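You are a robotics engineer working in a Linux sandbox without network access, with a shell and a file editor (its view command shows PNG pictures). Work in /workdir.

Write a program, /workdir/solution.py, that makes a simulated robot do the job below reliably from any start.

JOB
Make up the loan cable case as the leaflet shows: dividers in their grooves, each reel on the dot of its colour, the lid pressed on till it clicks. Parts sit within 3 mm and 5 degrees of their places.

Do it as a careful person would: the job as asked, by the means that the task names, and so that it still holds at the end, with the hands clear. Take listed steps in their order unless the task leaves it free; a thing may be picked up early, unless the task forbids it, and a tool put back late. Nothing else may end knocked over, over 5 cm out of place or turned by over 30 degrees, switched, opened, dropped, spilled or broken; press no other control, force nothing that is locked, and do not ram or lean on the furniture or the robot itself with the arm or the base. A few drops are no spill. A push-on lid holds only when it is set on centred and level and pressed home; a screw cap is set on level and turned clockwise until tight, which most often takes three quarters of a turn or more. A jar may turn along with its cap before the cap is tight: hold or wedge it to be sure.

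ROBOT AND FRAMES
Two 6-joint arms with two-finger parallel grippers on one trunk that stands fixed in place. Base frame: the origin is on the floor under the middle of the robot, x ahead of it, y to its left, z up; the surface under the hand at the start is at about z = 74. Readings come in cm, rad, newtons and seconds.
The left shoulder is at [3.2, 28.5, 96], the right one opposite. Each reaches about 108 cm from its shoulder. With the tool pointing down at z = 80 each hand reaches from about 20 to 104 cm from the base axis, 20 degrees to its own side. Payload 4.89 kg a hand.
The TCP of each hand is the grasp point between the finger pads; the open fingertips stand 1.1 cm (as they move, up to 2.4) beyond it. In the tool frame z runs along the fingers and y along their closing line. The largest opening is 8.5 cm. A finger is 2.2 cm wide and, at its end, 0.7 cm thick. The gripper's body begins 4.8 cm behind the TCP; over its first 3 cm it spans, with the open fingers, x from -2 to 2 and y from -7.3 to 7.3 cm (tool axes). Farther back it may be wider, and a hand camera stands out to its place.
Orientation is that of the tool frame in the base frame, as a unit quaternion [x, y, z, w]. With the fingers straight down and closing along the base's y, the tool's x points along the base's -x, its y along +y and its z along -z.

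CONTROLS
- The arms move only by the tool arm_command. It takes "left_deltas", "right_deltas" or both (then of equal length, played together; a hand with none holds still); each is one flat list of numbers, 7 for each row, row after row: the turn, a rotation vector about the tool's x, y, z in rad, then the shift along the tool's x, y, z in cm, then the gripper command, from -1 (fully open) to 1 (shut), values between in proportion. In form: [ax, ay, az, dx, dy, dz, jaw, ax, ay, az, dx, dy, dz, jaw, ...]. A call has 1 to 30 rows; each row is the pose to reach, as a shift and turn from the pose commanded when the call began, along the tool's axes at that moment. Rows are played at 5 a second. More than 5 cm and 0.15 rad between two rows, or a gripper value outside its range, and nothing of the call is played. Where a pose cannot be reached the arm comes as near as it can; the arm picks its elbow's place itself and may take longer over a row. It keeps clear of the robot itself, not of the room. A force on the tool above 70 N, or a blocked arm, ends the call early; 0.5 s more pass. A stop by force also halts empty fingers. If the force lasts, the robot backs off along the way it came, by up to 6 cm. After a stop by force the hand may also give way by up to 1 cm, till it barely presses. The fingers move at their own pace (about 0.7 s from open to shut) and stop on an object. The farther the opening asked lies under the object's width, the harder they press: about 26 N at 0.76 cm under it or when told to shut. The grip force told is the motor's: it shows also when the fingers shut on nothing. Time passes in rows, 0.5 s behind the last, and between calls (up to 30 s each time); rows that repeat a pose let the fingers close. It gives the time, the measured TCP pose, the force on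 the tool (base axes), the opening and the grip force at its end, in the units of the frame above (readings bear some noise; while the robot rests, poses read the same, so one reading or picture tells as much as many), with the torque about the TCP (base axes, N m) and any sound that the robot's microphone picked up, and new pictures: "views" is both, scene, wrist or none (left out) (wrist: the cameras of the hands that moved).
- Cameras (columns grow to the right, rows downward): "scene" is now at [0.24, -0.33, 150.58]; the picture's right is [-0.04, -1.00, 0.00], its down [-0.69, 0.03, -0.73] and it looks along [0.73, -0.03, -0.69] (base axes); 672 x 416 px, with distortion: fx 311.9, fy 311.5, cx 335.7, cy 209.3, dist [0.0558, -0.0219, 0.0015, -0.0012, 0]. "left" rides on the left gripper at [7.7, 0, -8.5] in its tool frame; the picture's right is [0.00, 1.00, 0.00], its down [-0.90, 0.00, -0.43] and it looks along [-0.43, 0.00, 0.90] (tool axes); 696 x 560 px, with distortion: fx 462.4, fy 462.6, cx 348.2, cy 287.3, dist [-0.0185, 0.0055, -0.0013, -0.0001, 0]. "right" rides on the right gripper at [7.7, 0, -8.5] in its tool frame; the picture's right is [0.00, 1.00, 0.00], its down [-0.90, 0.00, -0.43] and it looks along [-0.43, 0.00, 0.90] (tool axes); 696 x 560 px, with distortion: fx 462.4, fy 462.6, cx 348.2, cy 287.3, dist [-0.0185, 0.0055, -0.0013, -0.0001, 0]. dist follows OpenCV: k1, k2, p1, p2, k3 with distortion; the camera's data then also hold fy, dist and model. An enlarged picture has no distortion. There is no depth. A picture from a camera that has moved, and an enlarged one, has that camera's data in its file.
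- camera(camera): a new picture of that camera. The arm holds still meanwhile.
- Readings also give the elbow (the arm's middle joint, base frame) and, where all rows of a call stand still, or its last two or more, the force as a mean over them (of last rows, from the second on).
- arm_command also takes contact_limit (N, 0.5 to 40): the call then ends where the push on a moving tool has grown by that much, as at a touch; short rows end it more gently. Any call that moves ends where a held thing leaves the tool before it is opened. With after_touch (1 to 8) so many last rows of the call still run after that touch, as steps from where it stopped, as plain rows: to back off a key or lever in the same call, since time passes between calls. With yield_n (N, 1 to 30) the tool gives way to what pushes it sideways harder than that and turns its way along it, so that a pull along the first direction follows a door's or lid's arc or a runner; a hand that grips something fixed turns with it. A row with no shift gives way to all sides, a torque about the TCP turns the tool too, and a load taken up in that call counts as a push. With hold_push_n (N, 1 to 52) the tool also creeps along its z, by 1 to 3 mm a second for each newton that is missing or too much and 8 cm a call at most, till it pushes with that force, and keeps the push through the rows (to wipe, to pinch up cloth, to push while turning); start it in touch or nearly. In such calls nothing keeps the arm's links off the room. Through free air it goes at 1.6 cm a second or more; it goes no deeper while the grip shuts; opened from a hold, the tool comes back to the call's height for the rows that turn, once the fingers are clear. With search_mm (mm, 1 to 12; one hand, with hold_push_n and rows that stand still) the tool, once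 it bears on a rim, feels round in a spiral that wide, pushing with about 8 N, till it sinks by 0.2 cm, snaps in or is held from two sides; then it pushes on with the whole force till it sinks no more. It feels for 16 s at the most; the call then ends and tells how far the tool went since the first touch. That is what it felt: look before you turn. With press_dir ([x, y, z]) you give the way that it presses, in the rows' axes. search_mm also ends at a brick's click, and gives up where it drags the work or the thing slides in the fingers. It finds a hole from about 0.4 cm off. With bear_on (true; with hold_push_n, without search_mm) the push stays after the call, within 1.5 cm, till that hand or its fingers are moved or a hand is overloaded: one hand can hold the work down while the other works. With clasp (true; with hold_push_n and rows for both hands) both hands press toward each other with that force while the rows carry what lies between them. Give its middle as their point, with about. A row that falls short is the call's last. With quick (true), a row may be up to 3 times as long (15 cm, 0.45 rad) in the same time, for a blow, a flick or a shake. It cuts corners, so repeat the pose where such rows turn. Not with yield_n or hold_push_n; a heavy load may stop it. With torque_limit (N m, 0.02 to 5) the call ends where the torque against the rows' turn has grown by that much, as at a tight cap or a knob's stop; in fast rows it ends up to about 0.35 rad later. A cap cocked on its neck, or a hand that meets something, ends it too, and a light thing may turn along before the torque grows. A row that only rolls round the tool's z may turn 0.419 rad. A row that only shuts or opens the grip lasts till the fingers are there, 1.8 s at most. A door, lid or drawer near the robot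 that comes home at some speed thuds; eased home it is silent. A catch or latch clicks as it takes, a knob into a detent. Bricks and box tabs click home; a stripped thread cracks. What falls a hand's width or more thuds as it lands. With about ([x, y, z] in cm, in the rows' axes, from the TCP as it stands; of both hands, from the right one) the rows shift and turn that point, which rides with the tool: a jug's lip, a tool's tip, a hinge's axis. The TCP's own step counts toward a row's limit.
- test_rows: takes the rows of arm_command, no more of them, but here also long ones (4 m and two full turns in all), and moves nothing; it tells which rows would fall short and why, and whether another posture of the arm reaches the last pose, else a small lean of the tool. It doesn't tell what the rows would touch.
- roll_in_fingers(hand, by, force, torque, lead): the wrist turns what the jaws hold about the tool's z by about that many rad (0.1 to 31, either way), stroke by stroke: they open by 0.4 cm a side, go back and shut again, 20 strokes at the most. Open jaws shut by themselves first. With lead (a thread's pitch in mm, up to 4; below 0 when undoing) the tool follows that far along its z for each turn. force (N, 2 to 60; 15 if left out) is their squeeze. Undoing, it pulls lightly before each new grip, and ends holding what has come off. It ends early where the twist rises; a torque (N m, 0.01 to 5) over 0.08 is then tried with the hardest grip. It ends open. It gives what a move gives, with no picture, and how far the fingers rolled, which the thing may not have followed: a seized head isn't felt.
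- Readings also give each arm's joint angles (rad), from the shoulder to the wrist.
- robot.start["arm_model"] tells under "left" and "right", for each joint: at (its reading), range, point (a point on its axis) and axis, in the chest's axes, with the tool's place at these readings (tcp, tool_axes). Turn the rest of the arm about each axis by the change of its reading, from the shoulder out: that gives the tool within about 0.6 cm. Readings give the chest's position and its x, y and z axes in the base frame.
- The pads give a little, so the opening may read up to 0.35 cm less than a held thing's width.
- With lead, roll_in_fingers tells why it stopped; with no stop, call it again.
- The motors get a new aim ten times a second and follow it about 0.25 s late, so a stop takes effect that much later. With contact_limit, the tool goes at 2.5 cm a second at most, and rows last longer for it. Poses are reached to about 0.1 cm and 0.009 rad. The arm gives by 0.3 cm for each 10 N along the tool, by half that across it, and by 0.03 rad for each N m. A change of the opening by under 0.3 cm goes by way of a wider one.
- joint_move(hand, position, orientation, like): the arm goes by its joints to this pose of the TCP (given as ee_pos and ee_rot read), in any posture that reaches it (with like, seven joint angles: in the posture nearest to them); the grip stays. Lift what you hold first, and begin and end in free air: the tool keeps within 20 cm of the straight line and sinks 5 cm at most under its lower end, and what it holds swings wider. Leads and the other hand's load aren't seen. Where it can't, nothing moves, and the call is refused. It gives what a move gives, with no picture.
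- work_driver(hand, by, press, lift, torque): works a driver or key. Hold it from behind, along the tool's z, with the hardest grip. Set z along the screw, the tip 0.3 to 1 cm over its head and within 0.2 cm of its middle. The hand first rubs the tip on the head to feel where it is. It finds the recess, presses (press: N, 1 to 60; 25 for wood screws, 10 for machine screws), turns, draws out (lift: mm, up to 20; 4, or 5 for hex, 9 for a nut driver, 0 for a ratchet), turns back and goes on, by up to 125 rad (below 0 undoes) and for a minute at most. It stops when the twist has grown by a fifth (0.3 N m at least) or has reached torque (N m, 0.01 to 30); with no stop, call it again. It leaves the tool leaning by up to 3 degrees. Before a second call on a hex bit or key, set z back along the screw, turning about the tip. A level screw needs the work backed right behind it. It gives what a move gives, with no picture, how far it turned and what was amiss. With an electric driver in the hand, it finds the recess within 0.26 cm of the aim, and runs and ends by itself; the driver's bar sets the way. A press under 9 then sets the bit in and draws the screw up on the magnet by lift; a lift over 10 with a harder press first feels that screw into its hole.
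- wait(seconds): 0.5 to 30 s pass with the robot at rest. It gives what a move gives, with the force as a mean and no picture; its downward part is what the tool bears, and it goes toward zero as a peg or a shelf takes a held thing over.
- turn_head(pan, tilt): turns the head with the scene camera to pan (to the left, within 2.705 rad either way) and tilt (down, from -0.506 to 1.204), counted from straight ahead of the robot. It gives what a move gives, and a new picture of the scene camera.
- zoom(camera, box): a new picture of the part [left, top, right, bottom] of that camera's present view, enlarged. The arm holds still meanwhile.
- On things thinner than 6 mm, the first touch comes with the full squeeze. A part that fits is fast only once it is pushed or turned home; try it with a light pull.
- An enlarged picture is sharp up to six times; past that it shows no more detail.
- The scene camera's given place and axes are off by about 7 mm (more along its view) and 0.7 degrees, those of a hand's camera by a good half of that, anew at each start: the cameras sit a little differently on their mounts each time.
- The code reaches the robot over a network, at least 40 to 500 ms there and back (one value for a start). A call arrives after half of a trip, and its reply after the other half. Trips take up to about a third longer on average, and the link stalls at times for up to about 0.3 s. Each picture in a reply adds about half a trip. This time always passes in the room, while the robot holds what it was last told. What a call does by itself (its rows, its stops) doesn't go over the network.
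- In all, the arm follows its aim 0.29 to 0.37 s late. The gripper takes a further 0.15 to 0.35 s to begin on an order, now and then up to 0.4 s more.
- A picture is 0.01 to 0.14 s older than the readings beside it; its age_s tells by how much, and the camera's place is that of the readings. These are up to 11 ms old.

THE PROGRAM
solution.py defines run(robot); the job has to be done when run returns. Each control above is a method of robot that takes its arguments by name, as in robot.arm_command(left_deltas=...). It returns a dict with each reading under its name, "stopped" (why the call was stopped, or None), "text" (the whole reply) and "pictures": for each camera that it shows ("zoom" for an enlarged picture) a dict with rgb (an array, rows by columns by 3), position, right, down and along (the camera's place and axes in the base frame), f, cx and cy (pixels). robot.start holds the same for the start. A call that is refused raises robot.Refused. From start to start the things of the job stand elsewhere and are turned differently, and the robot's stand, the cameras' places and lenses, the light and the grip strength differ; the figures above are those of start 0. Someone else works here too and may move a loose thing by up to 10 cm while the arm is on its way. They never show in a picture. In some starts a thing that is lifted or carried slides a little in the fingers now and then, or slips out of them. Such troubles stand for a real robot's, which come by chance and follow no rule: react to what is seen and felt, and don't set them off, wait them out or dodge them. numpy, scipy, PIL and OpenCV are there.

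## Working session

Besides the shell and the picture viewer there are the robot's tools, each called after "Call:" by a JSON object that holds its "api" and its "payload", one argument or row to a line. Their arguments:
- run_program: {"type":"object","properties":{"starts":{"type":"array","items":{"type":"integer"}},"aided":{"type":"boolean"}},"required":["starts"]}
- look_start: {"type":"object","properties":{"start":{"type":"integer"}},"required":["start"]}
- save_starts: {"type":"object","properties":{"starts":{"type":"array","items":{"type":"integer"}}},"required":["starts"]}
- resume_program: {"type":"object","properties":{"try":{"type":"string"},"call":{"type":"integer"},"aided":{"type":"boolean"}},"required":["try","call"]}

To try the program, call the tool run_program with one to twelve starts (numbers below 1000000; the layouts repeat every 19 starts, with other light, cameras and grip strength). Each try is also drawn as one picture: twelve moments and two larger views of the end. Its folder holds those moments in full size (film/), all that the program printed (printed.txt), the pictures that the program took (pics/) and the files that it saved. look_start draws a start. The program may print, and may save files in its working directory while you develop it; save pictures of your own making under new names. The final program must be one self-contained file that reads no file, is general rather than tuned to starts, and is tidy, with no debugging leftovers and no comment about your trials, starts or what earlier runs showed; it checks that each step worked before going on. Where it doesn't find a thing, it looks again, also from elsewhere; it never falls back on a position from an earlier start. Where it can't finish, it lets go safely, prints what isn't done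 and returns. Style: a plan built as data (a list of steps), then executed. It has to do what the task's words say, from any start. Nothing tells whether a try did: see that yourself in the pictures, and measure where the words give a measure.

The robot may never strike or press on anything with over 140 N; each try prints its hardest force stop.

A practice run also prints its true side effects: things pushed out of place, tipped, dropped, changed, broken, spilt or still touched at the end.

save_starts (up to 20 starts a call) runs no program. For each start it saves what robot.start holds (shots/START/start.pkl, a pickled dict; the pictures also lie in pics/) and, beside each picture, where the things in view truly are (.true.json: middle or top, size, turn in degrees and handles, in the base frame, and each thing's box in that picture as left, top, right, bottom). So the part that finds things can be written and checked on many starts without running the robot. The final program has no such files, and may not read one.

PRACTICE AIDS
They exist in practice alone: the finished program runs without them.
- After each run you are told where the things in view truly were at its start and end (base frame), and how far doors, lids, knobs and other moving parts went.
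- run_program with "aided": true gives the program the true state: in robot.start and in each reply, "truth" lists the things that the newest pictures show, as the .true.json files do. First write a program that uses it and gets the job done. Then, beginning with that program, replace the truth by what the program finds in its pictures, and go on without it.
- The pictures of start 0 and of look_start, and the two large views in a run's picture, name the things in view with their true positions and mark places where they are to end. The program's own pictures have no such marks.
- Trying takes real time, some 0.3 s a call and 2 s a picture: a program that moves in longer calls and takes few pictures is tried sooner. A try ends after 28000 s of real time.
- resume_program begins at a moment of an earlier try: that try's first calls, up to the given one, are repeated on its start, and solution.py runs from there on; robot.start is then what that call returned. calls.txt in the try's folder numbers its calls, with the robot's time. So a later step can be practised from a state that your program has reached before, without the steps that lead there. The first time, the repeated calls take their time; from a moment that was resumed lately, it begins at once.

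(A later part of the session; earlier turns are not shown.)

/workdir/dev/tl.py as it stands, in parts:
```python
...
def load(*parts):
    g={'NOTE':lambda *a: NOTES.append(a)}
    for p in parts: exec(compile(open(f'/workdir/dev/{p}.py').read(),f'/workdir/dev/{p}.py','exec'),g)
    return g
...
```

```bash
cd /workdir/dev && head -c 28000 c_job.py
```

```text
# ---------------------------------------------------------------- parts

# hover: how far above the rim a part waits while it and the case are measured
# stages: heights above the seat at which it is checked on its way in
# leeway: how far off it may be at such a check: sideways and in height (cm), tilted and turned (degrees)
Kind = namedtuple("Kind", "symmetries hover stages leeway stands")
DIVIDER_KIND = Kind((SAME, REVERSED), 1.3, (2.6, 0), (0.25, 0.45, 2, 2), False)
REEL_KIND = Kind((SAME,), 1.3, (0,), (0.25, 0.45, 9, 4), True)
LID_KIND = Kind((SAME, REVERSED), 5, (0.1,), (0.3, 0.4, 2, 2), True)
SEATED = (0.25, 0.4, 8, 4.5)


class Part(Thing):
    """A thing that has a seat in the case."""

    def __init__(self, name, shape, kind, grasps, seat, at=None):
        super().__init__(name, shape, at)
        self.kind, self.grasps, self.seats = kind, grasps, [seat @ symmetry for symmetry in kind.symmetries]
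        # how high above its seat it just clears the rim
        self.rim = CASE_HEIGHT - seat[2, 3] - shape.low[2]
        self.misses = []

    def cost_of(self, grasp):
        """A grasp's cost, raised for each time that one like it has failed."""
        return grasp.cost + 3 * sum(close(grasp.entry, entry, 2, 11) for entry in self.misses)

    def within(self, leeway, goal):
        error = inv(goal) @ self.pose
        offsets = norm(error[:2, 3]), abs(error[2, 3]), angle(error[:3, 2], Z), abs(bearing(error[:, 0]))
        return all(np.less(offsets, leeway))


def make_parts(stand):
    level = FLOOR + DIVIDER_HEIGHT / 2
    dividers = [("long divider", LONG_DIVIDER, LONG, pose((0, 0, level)), 4.5),
                ("first short divider", SHORT_DIVIDER, SHORT, moved(turn(Z, 90), (PITCH / 2, 0, level)), 0),
                ("second short divider", SHORT_DIVIDER, SHORT, moved(turn(Z, 90), (-PITCH / 2, 0, level)), -4.5)]
    parts = [Part(name, shape, DIVIDER_KIND, divider_grasps(length), seat, pose((0, slot, 2.5)))
             for name, shape, length, seat, slot in dividers]
    for part in parts:
        part.host = stand
    parts += [Part(f"{colour} reel", reel_shape(colour), REEL_KIND, reel_grasps(), pose((*cell(colour), FLOOR)))
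              for colour in DOTS]
    parts.append(Part("lid", LID, LID_KIND, lid_grasps(), pose((0, 0, LID_SEAT))))
    return {part.name: part for part in parts}


# ---------------------------------------------------------------- seeing

# places on the table that the cameras sweep when a thing is not where it was
SWEEP = [np.array([x, y, TABLE]) for y in (0, 24, -24, 48, -48) for x in (76, 92)]
# directions to look from: the swing from the arm's own heading, and the slope from the vertical
ABOVE, LOW = ((-45, 25), (45, 25)), ((0, 52),)


class Scene:
    """The arms, the things on the table, and the ways of looking at them."""

    def __init__(self, robot):
        self.robot = robot
        self.arms = left, right = Arm(robot, "left"), Arm(robot, "right")
        left.other, right.other = right, left
        self.case, self.stand = Thing("case", CASE, upright=True), Thing("stand", STAND, upright=True)
        self.parts = make_parts(self.stand)

    def known(self, but=()):
        return [thing for thing in (self.case, self.stand, *self.parts.values()) if thing.known and thing not in but]

    def group(self, thing):
        """A thing with those that ride on it, and all the others."""
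        members = [thing] + [part for part in self.parts.values() if part.host is thing]
        return members, self.known(but=members)

    def lying(self, but=()):
        return self.known(but=[*but, *(arm.load for arm in self.arms)])

    def way(self, arm, goal, margin=3):
        floor = 1 + max([TABLE + CASE_HEIGHT] + [thing.heights().max() for thing in self.lying()])
        return arm.route(goal, floor, margin)

    def travel(self, arm, goal, opening=None, margin=3):
        path = self.way(arm, goal, margin)
        if path is None and goal is not arm.home and not arm.other.load:
            self.park(arm.other)
            path = self.way(arm, goal, margin)
        if path is None:
            raise Mishap(f"the {arm.side} arm finds no way")
        arm.opening = arm.opening if opening is None else opening
        arm.play(path)
        # Commands are relative, so the pose that they count from would drift if it were never read afresh.
        arm.aim = arm.hand.pose

    def park(self, arm):
        if not close(arm.aim, arm.home, 1, 3):
            self.travel(arm, arm.home, FULL_OPENING, margin=0)

    def look(self, *arms):
        """A view from each of these arms' cameras, once the arms have come to rest."""
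        reply = self.robot.wait(seconds=0.6)
        for arm in self.arms:
            arm.read(reply)
        hands = [arm.hand.at(arm.hand.pose) for arm in self.arms]
        return [View(self.robot.camera(camera=arm.side)["pictures"][arm.side], arm.hand.pose, arm.mount, hands,
                     arm.balance) for arm in arms]

    def viewpoints(self, arm, target, headings, slope, distance):
        """Tool poses for seeing the target, the nearest to what is asked first. No two calls give quite the same."""
        headings, slope = np.add(headings, RANDOM.uniform(-6, 6)), slope + RANDOM.uniform(-2, 2)
        options = product(headings, (0, 15, -15, 30, -30, 50, -50), (0, 8, 16, 26, -10), (0, 6, 13))
        for heading, swing, tip, extra in sorted(options, key=lambda o: abs(o[1]) / 2 + abs(o[2]) + o[3]):
            tool = hand_turn(heading + swing, CAMERA_SLOPE - slope - tip)
            tool = moved(tool, target - apply(tool @ MOUNT, (distance + extra) * np.array([0, -0.1, 1])))
            lowest, farthest = arm.extent(tool)
            if arm.reaches(tool) and farthest < BACK and lowest > TABLE + 7 and arm.apart(tool, arm.other.aim, 4):
                yield tool

    def take_viewpoint(self, arm, tools):
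        """Go to the first of these poses that there is a way to. Tells whether there was one."""
        tool = next((tool for tool in islice(tools, 20) if self.way(arm, tool) is not None), None)
        if tool is not None:
            self.travel(arm, tool, FULL_OPENING)
        return tool is not None

    def free_arm(self, target):
        return min((arm for arm in self.arms if not arm.load), key=lambda arm: norm(arm.shoulder - target))

    def look_at(self, target, distance, directions=ABOVE, arm=None):
        """Views of a place out of several directions."""
        arm, views = arm or self.free_arm(target), []
        if not arm.other.load:
            self.park(arm.other)
        for swing, slope in directions:
            heading = bearing(target - arm.shoulder) + swing * arm.sign
            if self.take_viewpoint(arm, self.viewpoints(arm, target, [heading], slope, distance)):
                views += self.look(arm)
        return views

    def track(self, thing, views, freedom=None):
        """Measure a thing where it is believed to be. Tells whether it is there."""
        members, others = self.group(thing)
        return bool(views) and thing.known and measure(members, views, others, freedom) > 0

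    def locate(self, thing, views):
        """Measure a thing in these views, searching them unless it is in a fixed place. Tells whether it is there."""
        if not views:
            return False
        if (thing.host or thing.upright) and self.track(thing, views):
            return True
        thing.ride(None)
        members, others = self.group(thing)
        found = search(members, views, others)
        if found:
            self.level(thing, views)
        return found

    def level(self, thing, views):
        """What seems to stand on the table does so exactly."""
        if angle(thing.pose[:3, 2], Z) < 8 and abs(thing.pose[2, 3] - TABLE) < 0.4:
            before = thing.pose
            thing.pose = moved(turn(Z, bearing(before[:, 0])), (*thing.middle[:2], TABLE))
            if not self.track(thing, views, spread(0.3, 3, upright=True)):
                thing.pose = before

    def find(self, thing):
        """Measure a thing from near by. If it is not there, look round that place and then over the whole table."""
        last = thing.middle * (1, 1, 0) + (0, 0, TABLE + 1.5) if thing.known else SWEEP[0]
        wider = [last] * thing.known + sorted(SWEEP, key=lambda place: norm(place - last))
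        if thing.known and self.look_closely(thing):
            return
        for place in wider:
            views = self.look_at(place, 38, ((-55, 25), (0, 30), (55, 25)))
            if thing.host and self.locate(thing.host, views) and self.look_closely(thing):
                return
            if (thing.known or not thing.host) and self.locate(thing, views) and self.look_closely(thing):
                return
        raise Unfinished(f"the {thing.name} is nowhere to be seen")

    def look_closely(self, thing):
        for _ in range(3):
            expected, host = thing.middle, thing.host
            target = expected * (1, 1, 0) + (0, 0, min(expected[2], TABLE + 3))
            # A thin plate needs a low view as well, or its height and lean stay uncertain.
            directions = ABOVE + LOW * (thing.shape in (LONG_DIVIDER, SHORT_DIVIDER))
            views = self.look_at(target, 25 if host else 17 + thing.shape.radius, directions)
            if host:
                self.locate(host, views)
            if not self.locate(thing, views):
                return False
            if norm((thing.middle - expected)[:2]) < 3:
                return True
        return False

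    def survey(self):
        """Find the case, calibrate both cameras on it, and take a first look at everything else."""
        views = []
        for arm in self.arms:
            self.calibrate(arm)
            views += self.look_at(np.array([84, 23 * arm.sign, TABLE]), 40, ((-40, 25), (30, 25)), arm)
        for thing in (self.stand, *self.parts.values()):
            if not thing.host:
                self.locate(thing, views)
        if not self.stand.known:
            self.find(self.stand)

    def calibrate(self, arm):
        for place in ([self.case.middle] if self.case.known else []) + SWEEP:
            views = self.look_at(place, 40, ((0, 25),), arm)
            for self.case.pose in candidates([self.case], views, [])[:1]:
                self.case.pose = likely_twins([self.case], views, [])[0]
                if likeness([self.case], views, [])[0] > 0.55:
                    views = self.look_at(self.case.middle, 28, ((-70, 28), (-10, 48), (30, 20), (85, 28)), arm)
                    mount, support = calibrate(views, MOUNT, self.case)
                    NOTE("calibrate", arm.side, support, (inv(MOUNT) @ mount)[:3, 3])  # DEV
                    if support > 0.75 and len(views) > 2:
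                        arm.mount, arm.balance = mount, np.median([view.balance for view in views], 0)
                        return
        raise Unfinished("the case is nowhere to be seen")


# ---------------------------------------------------------------- handling

LIFT = 4.6


class Unfinished(Exception):
    """The job cannot go on."""


class Job(Scene):
    """Taking parts up and fitting them into the case."""

    closed = False

    def seated(self, part):
        if part.kind is LID_KIND:
            return self.closed
        return any(part.within(SEATED, self.case.pose @ seat) for seat in part.seats)

    def hand_fits(self, part, tool, opening, margin):
        """Whether an open hand has room at this pose, and on its way there, among all things but the part."""
        hands = [Thing("hand", hand_shape(round(opening, 1)), withdrawn(tool, back)) for back in (0, 1.5)]
        points = apply(tool, hands[0].shape.skin)
        return (points[:, 2].min() > TABLE + margin and points[:, 0].max() < max(BACK, tool[0, 3] + 6)
                and clearance(hands, self.lying(but=[part]), 0.3) > margin)

    def can_take(self, part, grasp):
        tool = part.pose @ grasp.entry
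        return self.hand_fits(part, tool, grasp.opening, -0.15 if grasp.flush else 0.08)

    def can_set(self, arm, part, grasp, goal):
        tool = goal @ grasp.tool
        return (arm.reaches(tool, moved(tool, 6 * Z), withdrawn(tool, 4)) and angle(tool[:3, 2], -Z) < 42
                and self.hand_fits(part, tool, grasp.width + 1.3, 0.15))

    def seat_for(self, arm, part, grasp):
        """The seat that the arm can put the part in with this grasp, if any."""
        options = sorted(part.seats, key=lambda seat: abs(arm.posture(self.case.pose @ seat @ grasp.tool).roll))
        return next((seat for seat in options if self.can_set(arm, part, grasp, self.case.pose @ seat)), None)

    def free_spots(self, arm, part):
        """Places on the table, near the arm, with room for the part."""
        spots = [np.array([x, y * arm.sign, TABLE]) for x, y in product(range(66, 90, 3), range(0, 56, 3))
                 if x - part.shape.radius > 61]
        room = Shape([disc(part.shape.radius + 1, (0, 4), "vague")])
        spots.sort(key=lambda spot: norm(spot - part.middle) + 2 * max(norm(spot - arm.shoulder) - 78, 0))
        return (spot for spot in spots if clearance([Thing("room", room, pose(spot))], self.lying(but=[part])) > 0.5)

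    def rest_for(self, arm, part, grasp):
        """A pose on the table from which the part, set down with this grasp, can go on to its seat; if any."""
        if not part.kind.stands or angle(grasp.tool[:3, 2], -Z) > 42 or grasp.width == 2 * REEL_RADIUS:
            return None
        yaw = bearing(self.case.pose[:3, 0])
        for spot, swing in product(islice(self.free_spots(arm, part), 3), (0, 45, -45, 90, -90, 135, -135, 180)):
            rest = moved(turn(Z, yaw + swing), spot)
            if self.can_set(arm, part, grasp, rest):
                return rest
        return None

    def meeting_for(self, arm, part, held):
        """A grasp for the other hand and a pose of the part at which to pass it over, if there are any."""
        giver = Thing("hand", hand_shape(round(held.width + 1.3, 1)), held.tool)
        useful = [g for g in part.grasps if g.tool[2, 2] < -0.8 and not g.flush and np.allclose(g.tool, g.entry)
                  and g.width != 2 * REEL_RADIUS and angle(g.tool[:3, 2], held.tool[:3, 2]) > 55]
        for taken in sorted(useful, key=part.cost_of):
            takers = [Thing("hand", hand_shape(round(taken.opening, 1)), withdrawn(taken.tool, d)) for d in (0, 4)]
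            if clearance(takers, [giver], 2) < 1.2:
                continue
            if not part.kind.stands and self.seat_for(arm.other, part, taken) is None:
                continue
            across = unit(taken.tool[:3, 2] - held.tool[:3, 2]) * arm.sign
            down = unit(np.cross(across, np.cross(taken.tool[:3, 2] + held.tool[:3, 2] + 1e-3, across)))
            axes = inv(pose(part.shape.middle, np.column_stack([np.cross(down, across), across, -down])))
            for height, lean, swing in product((9, 14, 20), (0, -30, -60, 30, -90), (0, 25, -25)):
                meeting = pose((74, 0, TABLE + height)) @ turn(Z, swing) @ turn(Y, lean) @ axes
                ends = [(arm, meeting @ held.tool), (arm.other, meeting @ taken.tool)]
                if all(a.reaches(tool, withdrawn(tool, 8)) and apply(tool, giver.shape.skin)[:, 2].min() > TABLE + 5.5
                       for a, tool in ends):
                    return taken, meeting
        return None

    def choose_grasp(self, part):
        """The arm and grasp that bring the part to its seat: at once, after a rest, or by way of the other hand."""
        options = []
        for arm in self.arms:
            tools = part.pose @ np.array([grasp.entry for grasp in part.grasps])
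            posture = arm.posture(tools)
            usable = (posture.reachable & (tools[:, 2, 2] < -0.55) & arm.posture(withdrawn(tools, 4)).reachable
                      & arm.posture(moved(tools, 6 * Z)).reachable)
            extra = abs(posture.roll) / 100 + norm(part.middle - arm.shoulder) / 5 + 6 * (tools[:, 2, 2] > -0.75)
            options += [(part.cost_of(part.grasps[i]) + extra[i], arm, part.grasps[i]) for i in np.flatnonzero(usable)]
        options.sort(key=lambda option: option[0])
        for _, arm, grasp in options:
            if self.seat_for(arm, part, grasp) is not None and self.can_take(part, grasp):
                return arm, grasp
        takeable = list(islice(((arm, grasp) for _, arm, grasp in options if self.can_take(part, grasp)), 40))
        for way_on, (arm, grasp) in product((self.rest_for, self.meeting_for), takeable):
            if way_on(arm, part, grasp) is not None:
                return arm, grasp
        raise Mishap(f"there is no way to grasp the {part.name}")

    def grip(self, arm, part, grasp):
        """From a little way off, go in and shut the fingers on the part."""
        tool = part.pose @ grasp.entry
        arm.slide(withdrawn(tool, 2.5))
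        touched = arm.feel(withdrawn(tool, -0.35 * grasp.flush), 3)
        if not touched or norm(arm.aim[:3, 3] - tool[:3, 3]) < 0.45:
            if touched:
                arm.slide(withdrawn(arm.aim, 0.08 if grasp.flush else 0.15))
            arm.set_fingers(0)
        if arm.opening or not -min(0.4, grasp.width / 2) < arm.width - grasp.width < 0.35:
            part.misses.append(grasp.entry)
            arm.set_fingers(grasp.opening)
            arm.slide(withdrawn(arm.aim, 4))
            raise Mishap(f"the fingers missed the {part.name}")
        # The pads centre the part and square it up, but do not move it along their faces.
        offset = (inv(arm.hand.pose) @ part.pose @ grasp.tool)[:3, 3] * (1, 0, 1)
        part.host, part.local = arm.hand, pose(offset) @ inv(grasp.tool)
        arm.load, arm.grasp, arm.setbacks = part, grasp, 0

    def lay_by(self, arm):
        """A tool pose that holds the load `LIFT` above a free spot on the table."""
        below = np.r_[arm.load.middle[:2], arm.load.heights().min() - LIFT]
        return moved(arm.aim, next(self.free_spots(arm, arm.load), below) - below)

    def pick(self, part):
        arm, grasp = self.choose_grasp(part)
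        NOTE("pick", part, arm.side, yaw_and_lean(part.pose @ grasp.entry), grasp.tool[:3, 3], grasp[2:])  # DEV
        self.park(arm.other)
        self.travel(arm, withdrawn(part.pose @ grasp.entry, 4.5), grasp.opening)
        if not self.track(part, self.look(arm), spread(0.05, 0.3)):
            raise Mishap(f"the {part.name} is no longer where it was")
        at_case = clearance([part], [self.case]) < 1
        self.grip(arm, part, grasp)
        arm.source = moved(arm.aim, LIFT * Z)
        arm.slide(arm.source)
        if at_case:
            arm.source = self.lay_by(arm)
        if not arm.holds():
            raise Mishap(f"the {part.name} slipped out")

    def measure_load(self, arm, views):
        """See how the part sits in the fingers now: it may have slid or swung between the pads."""
        part = arm.load
        if not arm.holds():
            raise Mishap(f"the {part.name} slipped out")
        members, others = self.group(part)
        pads = withdrawn(arm.hand.pose, 0.7 - tip_length(arm.width))
        freedom = np.array([0.3, 0.02, 0.3, 0.004, 0.1, 0.004])
        for slips in (product((0, 5, -5), (0,)), product((0, 10, -10, 19, -19, 30, -30), (0, 0.7, -0.7))):
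            guesses = [pads @ moved(turn(Y, pitch), shift * X) @ inv(pads) @ part.pose for pitch, shift in slips]
            if best_of(guesses, members, views, others, freedom, pads):
                arm.grasp = arm.grasp._replace(tool=inv(part.local))
                return
        raise Mishap(f"the {part.name} cannot be made out in the fingers")

    def release(self, arm, host=None):
        part = arm.load
        part.ride(host)
        arm.load = None
        arm.set_fingers(min(arm.grasp.width + 1.3, FULL_OPENING))
        arm.slide(withdrawn(arm.aim, 4))

    def post_watcher(self, arm):
        """Put the other hand's camera where it sees the load from the side."""
        watcher, part = arm.other, arm.load
        own = bearing(part.middle - watcher.shoulder)
        sideways = bearing(arm.aim[:3, 1])
        headings = [h for h in (sideways, sideways + 180) if abs(wrap(h - own)) < 100] + [own] * part.kind.stands
        points = apply(part.local, part.shape.edges[0][::7])

        def suits(tool):
            camera = (inv(arm.aim) @ tool @ MOUNT)[:3, 3]
            return ((arm.hand.shape.cast(camera, points - camera)[0] < 1).mean() < 0.45
                    and watcher.apart(tool, moved(arm.aim, -5 * Z), 4))

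        tools = self.viewpoints(watcher, part.middle - 1.5 * Z, headings, 52, 32)
        if not self.take_viewpoint(watcher, filter(suits, tools)):
            raise Mishap(f"the {part.name} cannot be seen from the side")

    def watch(self, arm):
        """Measure the case and the load with both cameras."""
        views = self.look(arm, arm.other)
        self.measure_load(arm, views)
        if not self.track(self.case, views):
            raise Mishap("the case is no longer where it was")

    def bring_down(self, arm, seat):
        """Lower the load into its seat, checking on the way; when it catches, lift it and line it up again."""
        part = arm.load

        def tool_at(height):
            return moved(self.case.pose @ seat @ inv(part.local), height * Z)

        def level_with(height):
            return moved(arm.aim, (tool_at(height)[2, 3] - arm.hand.pose[2, 3]) * Z)

        def gets_to(height):
            arm.feel(level_with(height - 0.5 * (height == part.kind.stages[-1])), 5)
            if not part.kind.stands:
                self.watch(arm)
            NOTE("stage", part, height, inv(moved(self.case.pose @ seat, height * Z)) @ part.pose)  # DEV
            return part.within(part.kind.leeway, moved(self.case.pose @ seat, height * Z))

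        hover = part.rim + part.kind.hover
        self.travel(arm, tool_at(hover))
        self.post_watcher(arm)
        for _ in range(3):
            self.watch(arm)
            if not close(arm.aim, tool_at(hover), 2.5, 8):
                raise Mishap(f"the {part.name} has shifted in the fingers")
            arm.settle_at(tool_at(part.rim + 0.45))
            if all(map(gets_to, part.kind.stages)):
                return arm.slide(level_with(part.kind.stages[-1]))
            print(f"The {part.name} caught on its way in; lifting it again.")
            arm.slide(level_with(hover))
        raise Mishap(f"the {part.name} does not go in")

    def press_home(self, arm):
        """Press the lid down step by step till it clicks."""
        start, clicked = arm.aim, False
        while not clicked and arm.force[2] < 40 and start[2, 3] - arm.aim[2, 3] < 3:
            arm.play([moved(arm.aim, -0.25 * Z)] * 2, pressing=True)
            clicked = "snap" in arm.text or "click" in arm.text
        self.closed = clicked
        arm.slide(moved(arm.aim, (arm.hand.pose[2, 3] - arm.aim[2, 3]) * Z), 0.5)
        if not clicked:
            raise Mishap("the lid does not click")

    def put_down(self, arm, above):
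        """Set the load down under a tool pose that is `LIFT` above its resting place."""
        self.travel(arm, above)
        arm.feel(moved(above, -(LIFT + 0.6) * Z), 4)
        self.release(arm)

    def pass_over(self, arm, taken, meeting):
        part, taker = arm.load, arm.other
        self.travel(arm, meeting @ inv(part.local))
        self.travel(taker, withdrawn(meeting @ taken.tool, 8), taken.opening, margin=1)
        self.measure_load(arm, self.look(arm, taker))
        self.grip(taker, part, taken)
        arm.load, taker.source = None, self.lay_by(taker)
        arm.set_fingers(min(arm.grasp.width + 1.3, FULL_OPENING))
        arm.slide(withdrawn(arm.aim, 8))
        self.park(arm)

    def carry_on(self, arm):
        """Take the load one stage nearer to its seat. Tells whether it has been seen to be in it."""
        part = arm.load
        seat = self.seat_for(arm, part, arm.grasp)
        if seat is not None:
            self.bring_down(arm, seat)
            if part.kind is LID_KIND:
                self.press_home(arm)
            self.release(arm, self.case)
            return self.closed or self.confirm([part], self.look(arm, arm.other)) == []
        if (rest := self.rest_for(arm, part, arm.grasp)) is not None:
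            self.put_down(arm, moved(rest @ inv(part.local), LIFT * Z))
        elif meeting := self.meeting_for(arm, part, arm.grasp):
            self.pass_over(arm, *meeting)
        else:
            raise Mishap(f"the {part.name} cannot be brought to its seat as it is held")
        return False

    def confirm(self, parts, views):
        """Those of the parts that these views do not show in their seats."""
        if not self.track(self.case, views):
            return parts
        return [part for part in parts if not (part.host is self.case and self.track(part, views, spread(0.2, 2))
                                               and self.seated(part))]

    def fit_in(self, name):
        """Bring a part from wherever it is into its seat, and see that it is there."""
        part = self.parts[name]
        for _ in range(10):
            holder = next((arm for arm in self.arms if arm.load), None)
            if holder:
                load = holder.load
                if self.carry_on(holder) and load is part:
                    return
                continue
            if not (self.closed and part.kind is LID_KIND):
                self.find(part)
            if self.seated(part):
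                return part.ride(self.case)
            self.pick(part)
        raise Mishap(f"the {name} does not stay in its seat")

    def check_contents(self):
        """Look into the case before it is closed, and put right whatever has left its seat."""
        contents = [part for part in self.parts.values() if part.kind is not LID_KIND]
        for part in self.confirm(contents, self.look_at(self.case.middle, 27)):
            self.fit_in(part.name)

    def recover(self):
        """After a mishap, note what has slipped out, take a load back to where it came from and look for the case."""
        self.look()
        for arm in (arm for arm in self.arms if arm.load):
            arm.setbacks += 1
            if self.closed or not arm.holds():
                self.release(arm)
                continue
            arm.slide(moved(arm.aim, max(arm.source[2, 3] - arm.aim[2, 3], 0) * Z))
            if arm.setbacks > 2:
                self.put_down(arm, arm.source)
            else:
                self.travel(arm, arm.source)
            self.find(self.case)

    def perform(self, step):
        for attempt in range(12):
            try:
                if attempt:
                    self.recover()
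                return step.action(self, *step.arguments)
            except (Mishap, self.robot.Refused) as mishap:
                print(f"Trying again: {mishap}.")
        raise Unfinished(f"too many mishaps while trying to {step.words}")

    def stand_clear(self):
        """Set down whatever is still held and take both hands away."""
        for arm in sorted(self.arms, key=lambda arm: not arm.load) * 2:
            try:
                if arm.load and (self.closed or not arm.holds()):
                    self.release(arm)
                elif arm.load:
                    self.put_down(arm, arm.source)
                self.park(arm)
            except (Mishap, self.robot.Refused) as mishap:
                print(f"While standing clear: {mishap}.")


# ---------------------------------------------------------------- the plan

Step = namedtuple("Step", "words action arguments")

PLAN = [
    Step("find the case and the parts", Job.survey, ()),
    *(Step(f"put the {name} into its grooves", Job.fit_in, (name,))
      for name in ("long divider", "first short divider", "second short divider")),
    *(Step(f"put the {colour} reel on its dot", Job.fit_in, (f"{colour} reel",)) for co
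```

```bash
cd /workdir/dev && tail -c +28001 c_job.py; cat z_dev.py; cat build.sh ed.py
```

```text
lour in DOTS),
    Step("check the contents", Job.check_contents, ()),
    Step("press the lid on till it clicks", Job.fit_in, ("lid",)),
]


def run(robot):
    job, remaining = Job(robot), list(PLAN)
    try:
        while remaining:
            job.perform(remaining[0])
            print(f"Done: {remaining.pop(0).words}.")
    except Unfinished as reason:
        print(f"Stopping: {reason}.")
    job.stand_clear()
    for step in remaining:
        print(f"Not done: {step.words}.")


# ======================= development harness =======================
import pickle as _pickle, time as _time, traceback as _tb, builtins as _bi
np.set_printoptions(precision=2, suppress=True, linewidth=220)
_out = open('out.txt', 'w')
_S = dict(time=0, truth=[], calls=0, pics=0, job=None, views={}, recs=[], depth=0)
def _log(*a): _bi.print('%6.1f' % _S['time'], *a, file=_out, flush=True)
def print(*a):
    _log('>>', *a)
    if not str(a[0]).startswith('Done'): _bi.print('%.0f' % _S['time'], *a)
def _key(name): return {'case': 'loan cable case', 'stand': 'divider stand', 'lid': 'clear case lid'}.get(name, name.replace(' reel', ' cable reel').replace('first ', '').replace('second ', ''))
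def _truth(thing):
    key = _key(thing.name)
    ts = [t for t in _S['truth'] if t['name'] == key]
    if not ts: return ''
    t = min(ts, key=lambda t: norm(thing.middle - t['centre']))
    yaw = wrap(bearing(thing.pose[:, 0]) - t['yaw'])
    if 'reel' not in key: yaw = wrap(2 * yaw) / 2
    return 'err %s yaw %.1f tilt %.1f/%s' % (thing.middle - t['centre'], yaw, angle(thing.pose[:3, 2], Z), t['tilt'])
def NOTE(tag, *a):
    if tag == 'measure':
        _S['last'] = (a[0].pose,) + a[1:]
        _log('  measure#%d' % len(_S['recs']), a[0].name, 'sup %.2f n %d share %.2f bal %.1f' % a[1:], a[0].middle, _truth(a[0]))
    elif tag == 'play':
        arm = a[0]; e = inv(arm.aim) @ arm.hand.pose; y, l = yaw_and_lean(arm.hand.pose)
        _log('    play#%d' % _S['calls'], arm.side[0], a[1], a[2] or '', arm.hand.pose[:3, 3], 'yaw %.0f' % y, np.degrees(l[:2]).round(0), 'e', arm.hand.pose[:3, 3] - arm.aim[:3, 3], '%.1f' % gap(e, SAME)[1], 'w', arm.width, 'F', arm.force, (a[3] or '')[:75], [l[:200] for l in arm.text.split('\n') if 'heard' in l or 'reach' in l or 'clear' in l and 'truth' not in l] or '')
    elif tag == 'stage':
        _log('  STAGE', a[0].name, a[1], a[2][:3, 3], np.degrees(rotvec(a[2])))
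    else:
        _log(' ', tag, *[x.name if isinstance(x, Thing) else x for x in a])
def _th(t): return dict(name=t.name, pose=t.pose if t.known else None, upright=t.upright)
def _record(kind, members, views, others, **more):
    return dict(kind=kind, members=[_th(t) for t in members], others=[_th(t) for t in others], views=[v.id for v in views], truth=_S['truth'], time=_S['time'], **more)
_look, _locate, _measure, _search = Scene.look, Scene.locate, measure, search
def _look2(self, *arms):
    _S['job'] = self
    views = _look(self, *arms)
    for i, v in enumerate(views):
        v.id = _S['pics'] - len(views) + i
        _S['views'][v.id] = dict(f=v.focal[0], fy=v.focal[1], cx=v.middle[0], cy=v.middle[1], dist=v.lens, carrier=v.carrier, pose=v.pose, balance=v.balance, hands=[(round(a.width, 1), a.hand.pose) for a in self.arms])
    return views
def measure(members, views, others, freedom=None, pivot=None):
    rec = _record('measure', members, views, others, freedom=freedom, pivot=pivot)
    merit = _measure(members, views, others, freedom, pivot)
    _S['recs'].append(dict(rec, merit=merit, result=_S['last']))
    return merit
def search(members, views, others):
    rec = _record('search', members, views, others)
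    ok = _search(members, views, others)
    _log('  SEARCH#%d' % len(_S['recs']), members[0].name, ok, rec['views'])
    _S['recs'].append(dict(rec, merit=ok, result=_th(members[0])))
    return ok
def _locate2(self, thing, views):
    ok = _locate(self, thing, views)
    _log('  LOCATE', thing.name, ok, _truth(thing) if ok else '')
    return ok
Scene.look, Scene.locate = _look2, _locate2
class _Spy:
    def __init__(self, robot): self._r = robot; self.start = robot.start; self.Refused = robot.Refused
    def __getattr__(self, name):
        def call(**k):
            k = _inject(name, k)
            try: r = getattr(self._r, name)(**k)
            except self.Refused as e: _log('REFUSED', name, e); raise
            _S['calls'] += 1; _S['pics'] += name == 'camera'; _S['time'] = r.get('time', _S['time'])
            if name == 'camera' and 'truth' in r:
                names = {t['name'] for t in r['truth']}
                _S['truth'] = [t for t in _S['truth'] if t['name'] not in names] + r['truth']
            return r
        return call
def _inject(name, k): return k
_run = run
def run(robot):
    t0 = _time.process_time()
    try: _run(_Spy(robot))
    except Exception: _log(_tb.format_exc()); _bi.print(_tb.format_exc()[-900:])
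    _pickle.dump(dict(views=_S['views'], recs=_S['recs']), open('recs.pkl', 'wb'))
    _bi.print('END t=%.0f calls=%d pics=%d cpu=%.0f' % (_S['time'], _S['calls'], _S['pics'], _time.process_time() - t0))
#!/bin/bash
# build.sh dev [extra]  |  build.sh final
cd /workdir/dev
if [ "$1" = final ]; then cat a_core.py b_arm.py c_job.py | grep -v '# DEV$' > ../solution.py
else cat a_core.py b_arm.py c_job.py z_dev.py $2 > ../solution.py; fi
python -c "import ast;ast.parse(open('/workdir/solution.py').read())" && wc -l ../solution.py
def sub(f,a,b):
    s=open(f).read(); assert s.count(a)==1,(f,s.count(a),a); open(f,'w').write(s.replace(a,b))
def between(f,a,b,new):
    s=open(f).read(); i=s.index(a); j=s.index(b,i+1) if b else len(s); open(f,'w').write(s[:i]+new+s[j:])
A,B,C='a_core.py','b_arm.py','c_job.py'
```

```bash
cd /workdir/dev && sed -n 365,497p a_core.py; cat sumry.py final_err.py mk_resume.py
```

```text
        xy = wanted = (pixels - self.middle) / self.focal
        for _ in range(2):
            xy = xy + wanted - self.distort(*xy.T)
        return np.column_stack([xy, np.ones(len(xy))]) @ self.pose[:3, :3].T

    def at_height(self, pixels, height):
        rays = self.rays(pixels)
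        return self.pose[:3, 3] + rays * ((height - self.pose[2, 3]) / np.minimum(rays[:, 2], -1e-3))[:, None]

    def inside(self, pixels, margin=1):
        return ((pixels > margin) & (pixels < self.size - 1 - margin)).all(-1)

    def cast(self, pixels, things):
        """Depth, paint and index of the first of these things, or of the hands, behind each pixel."""
        rays = self.rays(pixels)
        depth, paint, index = np.full(len(rays), np.inf), np.full(len(rays), "", "U8"), np.full(len(rays), -1)
        directions = unit(rays)
        for i, thing in enumerate(things + self.hands):
            sight, back = thing.middle - self.pose[:3, 3], inv(thing.pose)
            near = np.flatnonzero(sight @ sight - (directions @ sight) ** 2 < thing.shape.radius ** 2)
            if len(near):
                hit, painted = thing.shape.cast(apply(back, self.pose[:3, 3]), rays[near] @ back[:3, :3].T)
                first = hit < depth[near]
                depth[near[first]], paint[near[first]], index[near[first]] = hit[first], painted[first], i
        return depth, paint, index

    def table_colour(self):
        pixels = self.project(np.array(list(product(np.arange(66, 100), np.arange(-45, 45), [TABLE]))))
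        u, v = pixels[self.inside(pixels)].astype(int).T
        colours = self.rgb[v, u]
        warm = colours[:, 0] / (colours[:, 2] + 1)
        colours = colours[(colours.mean(1) > 0.6 * np.median(colours)) & (warm > np.percentile(warm, 25))]
        return np.median(colours, 0) + 3

    @cached_property
    def colour(self):
        """Hue, saturation and brightness of every pixel, relative to the table."""
        red, green, blue = cv2.split(np.log((cv2.GaussianBlur(self.rgb, (0, 0), 0.8) + 3) / self.balance))
        hue = (np.degrees(np.arctan2(green - blue, red - green)) + 60) % 360 - 60
        return hue, np.hypot(red - green, green - blue), np.maximum(np.maximum(red, green), blue)

    def mask(self, paint):
        """How well each pixel matches a paint, from 0 to 1."""
        if paint not in self.masks:
            (hue, saturation, brightness), (hues, saturations, brightnesses) = self.colour, PALETTE[paint]
            match = window(saturation, saturations, 0.07) * window(brightness, brightnesses, 0.2)
            self.masks[paint] = (match * window(hue, hues, 8) if hues else match).astype(np.float32)
        return self.masks[paint]


# ---------------------------------------------------------------- measuring by edges

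Marks = namedtuple("Marks", "points pixels normals weights")
Fit = namedtuple("Fit", "support count")


def visible_edges(view, members, others):
    """Points of the members' outlines that this view should show: place, pixel, outward normal and paint."""
    found = []
    for i, member in enumerate(members):
        points, tangents, paints = member.shape.edges
        points, tangents = apply(member.pose, points), tangents @ member.pose[:3, :3].T
        pixels = view.project(points)
        along = unit(view.project(points + 0.01 * tangents) - pixels)
        seen = view.inside(pixels, 5)
        points, pixels, paints, normals = points[seen], pixels[seen], paints[seen], along[seen, ::-1] * (1, -1)
        depth = apply(inv(view.pose), points)[:, 2]
        own, background = [], []
        for sign in (-1, 1):
            hit, paint, index = view.cast(pixels + sign * 1.5 * normals, members + others)
            own.append((paint == paints) & (index == i) & (abs(hit - depth) < 1))
            background.append((paint != paints) & (hit > depth - 0.4) & (paint != "vague")
                              & ((paints != "clear") | (index < 0)))
        forward, backward = own[0] & background[1], own[1] & background[0]
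        normals[backward] *= -1
        keep = forward | backward
        found.append((points[keep], pixels[keep], normals[keep], paints[keep]))
    return tuple(map(np.concatenate, zip(*found)))


def find_marks(view, members, others, reach):
    """For each expected outline point, the matching edge in the picture within `reach` cm."""
    points, pixels, normals, paints = visible_edges(view, members, others)
    if not len(points):
        return Marks(points, pixels, normals, np.zeros(0))
    span = np.maximum(reach * view.focal[0] / norm(points - view.pose[:3, 3], axis=1), 2.5)
    steps = np.arange(-np.ceil(span.max()) - 3, np.ceil(span.max()) + 3.1, 0.5)
    spots = pixels[:, None] + normals[:, None] * steps[:, None]
    beside = normals[:, None, ::-1] * (1, -1)

    def profile(image, rows):
        maps = [(spots[rows] + k * beside[rows]).astype(np.float32) for k in (-1, 0, 1)]
        return sum(cv2.remap(image, m, None, cv2.INTER_LINEAR, borderMode=cv2.BORDER_REPLICATE) for m in maps) / 3

    slope = gaussian_filter1d(profile(view.rgb, slice(None)) / view.balance, 1.4, axis=1, order=1) * 2
    strength = np.zeros(slope.shape[:2])
    for paint in set(paints):
        rows = paints == paint
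        if paint in CONTRAST:
            strength[rows] = np.maximum(-CONTRAST[paint] * slope[rows].mean(2), 0)
        else:
            drop = -gaussian_filter1d(profile(view.mask(paint), rows), 4, axis=1, order=1) * 10
            strength[rows] = norm(slope[rows], axis=2) * np.clip(2 * drop - 0.4, 0, 1)
    peak = (strength >= np.roll(strength, 1, 1)) & (strength > np.roll(strength, -1, 1))
    score = np.sqrt(strength) * peak * np.maximum(1 - (steps / span[:, None]) ** 2, 0)
    rows, best = np.arange(len(points)), np.clip(score.argmax(1), 1, len(steps) - 2)
    before, top, after = (strength[rows, best + k] for k in (-1, 0, 1))
    offset = steps[best] + 0.25 * np.clip((after - before) / np.maximum(2 * top - before - after, 1e-6), -1, 1)
    weights = np.clip(top / 0.025 - 0.3, 0, 1) * (score[rows, best] > 0)
    return Marks(points, pixels + normals * offset[:, None], normals, weights)


def misfit(view, marks, change, camera):
    """How far each mark lies from its outline point, in pixels, once that has moved by `change`."""
    return ((view.pixels(apply(inv(camera) @ change, marks.points)) - marks.pixels) * marks.normals).sum(1)


def solve(residuals, weights, prior, freedom, scale):
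    """Robust least squares for a small step; `prior` and `freedom` say where it is expected."""
    step = np.zeros(len(freedom))
    base = residuals(step)
    jacobian = np.column_stack([(residuals(d) - base) / 1e-4 for d in np.eye(len(step)) * 1e-4])
    for _ in range(8):
        # Neighbouring edge points share their errors, so each counts as a fraction of a reading.
        trust = 0.25 * weights / (1 + ((base + jacobian @ step) / scale) ** 2) ** 2
        normal = jacobian.T @ (jacobian * trust[:, None]) + np.diag(freedom ** -2.0)
        step = np.linalg.solve(normal, prior / freedom ** 2 - jacobian.T @ (trust * base))
    return step


def spread(shift, degrees, upright=False):
    """Expected errors of a pose along and about its own axes. An upright thing neither rises nor leans."""
    return np.repeat([shift, np.radians(degrees)], 3) * ((1, 1, 1e-5, 1e-5, 1e-5, 1) if upright else 1)
# sumry.py RUNGLOB : compact digest of runs
import sys,glob,re,numpy as np
for d in sorted(glob.glob('/workdir/runs/'+sys.argv[1])):
    L=open(d+'/out.txt').read().split('\n'); print('==',d.split('/')[-1])
    st=[l for l in L if 'STAGE' in l]
    worst=[(float(re.search(r'sup ([\d.]+)',l).group(1)),l) for l in L if 'measure#' in l]
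    F=[(np.linalg.norm(eval(re.search(r' F (\[[^]]*\])',l).group(1))),l[:28]) for l in L if 'play#' in l]
    print(' maxF',[('%.0f'%f,l.split()[1]) for f,l in sorted(F)[::-1] if f>7][:8])
    E=[]
    for l in L:
        if 'LOCATE' in l and 'err' in l:
            e=np.array(re.search(r'err \[([^]]*)\]',l).group(1).split(),float); y=float(re.search(r'yaw (-?[\d.]+)',l).group(1))
            if float(l.split()[0])>100 and (np.linalg.norm(e)>.2 or abs(y)>2): print('  ',l.strip()[:120])
        if 'LOCATE' in l and 'False' in l or 'REFUSED' in l or 'Traceback' in l: print('  ',l.strip()[:150])
    n=[l for l in L if 'settle' in l]; print(' settles',len(n),'stages',len(st))
# final_err.py RUNGLOB : last measured (and true) pose of each part relative to its seat
from tl import *
G=load('a_core'); globals().update(G)
for d in sorted(glob.glob('/workdir/runs/'+sys.argv[1])):
    D=pickle.load(open(d+'/recs.pkl','rb')); print('==',d.split('/')[-1]); hist={}
    for k,r in enumerate(D['recs']):
        n=r['members'][0]['name']
        if r['kind']!='measure' or not r['merit'] or 'reel' not in n: continue
        C=[o for o in r['others'] if o['name']=='case'][0]['pose']
        E=inv(C@pose((*cell(n.split()[0]),FLOOR)))@r['result'][0]; p=apply(E,np.array([0,0,1.3]))-(0,0,1.3)
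        if norm(p)<1:
            s='(%.2f %.2f %.2f|%.1f)'%(*p,bearing(E[:,0]))
            T={t['name']:t for t in r['truth']}
            if T:
                c,t=T['loan cable case'],T[n.replace(' ',' cable ')]
                q=apply(inv(moved(turn(Z,c['yaw']),c['centre'])),np.array(t['centre']))[:2]-cell(n.split()[0]); s+=' true(%.2f %.2f|%.0f)'%(*q,wrap(t['yaw']-c['yaw']))
            hist.setdefault(n,[]).append(s)
    for n,h in hist.items(): print('  %-12s'%n,'  '.join(h[:3]))
# mk_resume.py RUN TIME FIRST_STEP_INDEX [inject code file] -> x_resume.py (state of that run at that robot time)
import sys,pickle,numpy as np,glob
run,t,first=sys.argv[1],float(sys.argv[2]),int(sys.argv[3])
d=pickle.load(open('/workdir/runs/'+run+'/recs.pkl','rb'))
poses={}
for r in d['recs']:
    if r['time']>t: break
    for th in r['others']+r['members']:
        if th['pose'] is not None: poses[th['name']]=th['pose']
    if r['kind']=='measure' and r['merit']: poses[r['members'][0]['name']]=r['result'][0]
cams={}
for i in sorted(d['views']):
    v=d['views'][i]; side=int(not np.allclose(v['carrier'],v['hands'][0][1]))
    cams[side]=((np.linalg.inv(v['carrier'])@v['pose']).tolist(),np.array(v['balance']).tolist())
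src=f'''
_POSES={ {k:np.round(v,6).tolist() for k,v in poses.items()} }
_CAMS={cams}
def _restore(job):
    for i, arm in enumerate(job.arms):
        arm.mount, arm.balance = map(np.array, _CAMS[i]); arm.opening = min(arm.width, 8.5)
    job.case.pose, job.stand.pose = np.array(_POSES['case']), np.array(_POSES['stand'])
    for name, part in job.parts.items():
        if name in _POSES:
            part.pose = np.array(_POSES[name])
            if job.seated(part): part.ride(job.case)
            elif part.host and clearance([part], [job.stand]) > 0.3: part.ride(None)
    _S['job'] = job
PLAN = [Step('restore', _restore, ())] + PLAN[{first}:]
'''
if len(sys.argv)>4: src+=open(sys.argv[4]).read()
open('x_resume.py','w').write(src)
```

```bash
cd /workdir && ls runs; ls runs/013_start12; grep -n "blocked\|>>" runs/013_start12/out.txt | head -50; cat shots/12/*scene*.true.json | head -c 2500; ls shots
```

```text
002_start0
003_start5
004_start0
005_start0
006_start1
006_start2
006_start3
006_start4
006_start5
006_start6
006_start7
006_start8
007_start10
007_start11
007_start13
007_start9
008_start5
009_start5
009_start9
010_start5
010_start9
011_start5
012_start5
013_start0
013_start12
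013_start4
013_start9
calls.txt
film
film.png
out.txt
pics
printed.txt
recs.pkl
solution.py
74:  73.4 >> Done: find the case and the parts.
119: 151.7 >> Done: put the long divider into its grooves.
162: 215.0 >> Done: put the first short divider into its grooves.
207: 280.1 >> Done: put the second short divider into its grooves.
245: 337.5 >> Done: put the white reel on its dot.
280: 389.3 >> Done: put the green reel on its dot.
321: 446.5 >> Done: put the yellow reel on its dot.
358: 498.9 >> Done: put the red reel on its dot.
395: 554.9 >> Done: put the orange reel on its dot.
432: 610.9 >> Done: put the blue reel on its dot.
453: 643.4 >> Trying again: there is no way to grasp the long divider.
488: 724.0 >> Trying again: the case is no longer where it was.
549: 809.5 >> Trying again: the long divider cannot be made out in the fingers.
596: 860.3 >> Trying again: the long divider cannot be made out in the fingers.
602: 879.9     play#448 l 3  [72.12 49.75 81.6 ] yaw 58 [12. 25.] e [-0.21 -1.96 -0.69] 0.8 w 1.63 F [0.0, -0.5, 0.4] stopped in row 3 (left hand): the arm was blocked (forearm on something out 
603: 879.9 >> Trying again: the left arm stopped short: stopped in row 3 (left hand): the arm was blocked (forearm on something outside); the commanded pose is now the measured one.
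657: 953.9 >> Trying again: the case is no longer where it was.
676: 986.8 >> Trying again: the long divider cannot be brought to its seat as it is held.
694:1013.0 >> Trying again: the long divider cannot be brought to its seat as it is held.
759:1107.1 >> Trying again: the case is no longer where it was.
778:1141.0 >> Trying again: the long divider cannot be brought to its seat as it is held.
796:1168.2 >> Trying again: the long divider cannot be brought to its seat as it is held.
870:1253.6 >> Trying again: the long divider cannot be made out in the fingers.
871:1253.6 >> Stopping: too many mishaps while trying to check the contents.
879:1278.6 >> Not done: check the contents.
880:1278.6 >> Not done: press the lid on till it clicks.
0
1
10
11
12
13
14
15
16
17
18
2
3
4
5
6
7
8
9cat: 'shots/12/*scene*.true.json': No such file or directory
```

```bash
cd /workdir && ls shots/12 shots/12/pics runs/013_start12/film; cat dev/mont.py; python - <<'E'
import pickle,cv2,numpy as np
ims=[]
for s in range(19):
    d=pickle.load(open(f'/workdir/shots/{s}/start.pkl','rb'))
    im=cv2.resize(d['pictures']['scene']['rgb'][...,::-1].astype(np.uint8),(448,277))
    cv2.putText(im,str(s),(5,25),0,0.9,(0,0,255),2); ims.append(im)
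ims.append(np.zeros_like(ims[0]))
cv2.imwrite('/workdir/pics/all.png',np.vstack([np.hstack(ims[i:i+4]) for i in range(0,20,4)]))
E
```

```text
runs/013_start12/film:
00_0s.png
01_36s.png
02_73s.png
03_144s.png
04_212s.png
05_302s.png
06_424s.png
07_581s.png
08_781s.png
09_971s.png
10_1135s.png
11_1279s.png

shots/12:
pics
start.pkl

shots/12/pics:
000_left.json
000_left.png
000_left.true.json
000_right.json
000_right.png
000_right.true.json
000_scene.json
000_scene.png
000_scene.true.json
import sys,cv2,numpy as np
out,cols,scale=sys.argv[1],int(sys.argv[2]),float(sys.argv[3])
ims=[cv2.imread(f) for f in sys.argv[4:]]
h=max(i.shape[0] for i in ims);w=max(i.shape[1] for i in ims)
o=[]
for i,f in zip(ims,sys.argv[4:]):
    i=cv2.copyMakeBorder(i,0,h-i.shape[0],0,w-i.shape[1],0); i=cv2.resize(i,None,fx=scale,fy=scale,interpolation=cv2.INTER_AREA)
    cv2.putText(i,f.split('/')[-1][:-4],(3,12),0,.4,(0,255,255),1); o.append(i)
while len(o)%cols: o.append(o[0]*0)
cv2.imwrite(out,np.vstack([np.hstack(o[i:i+cols]) for i in range(0,len(o),cols)]))
```

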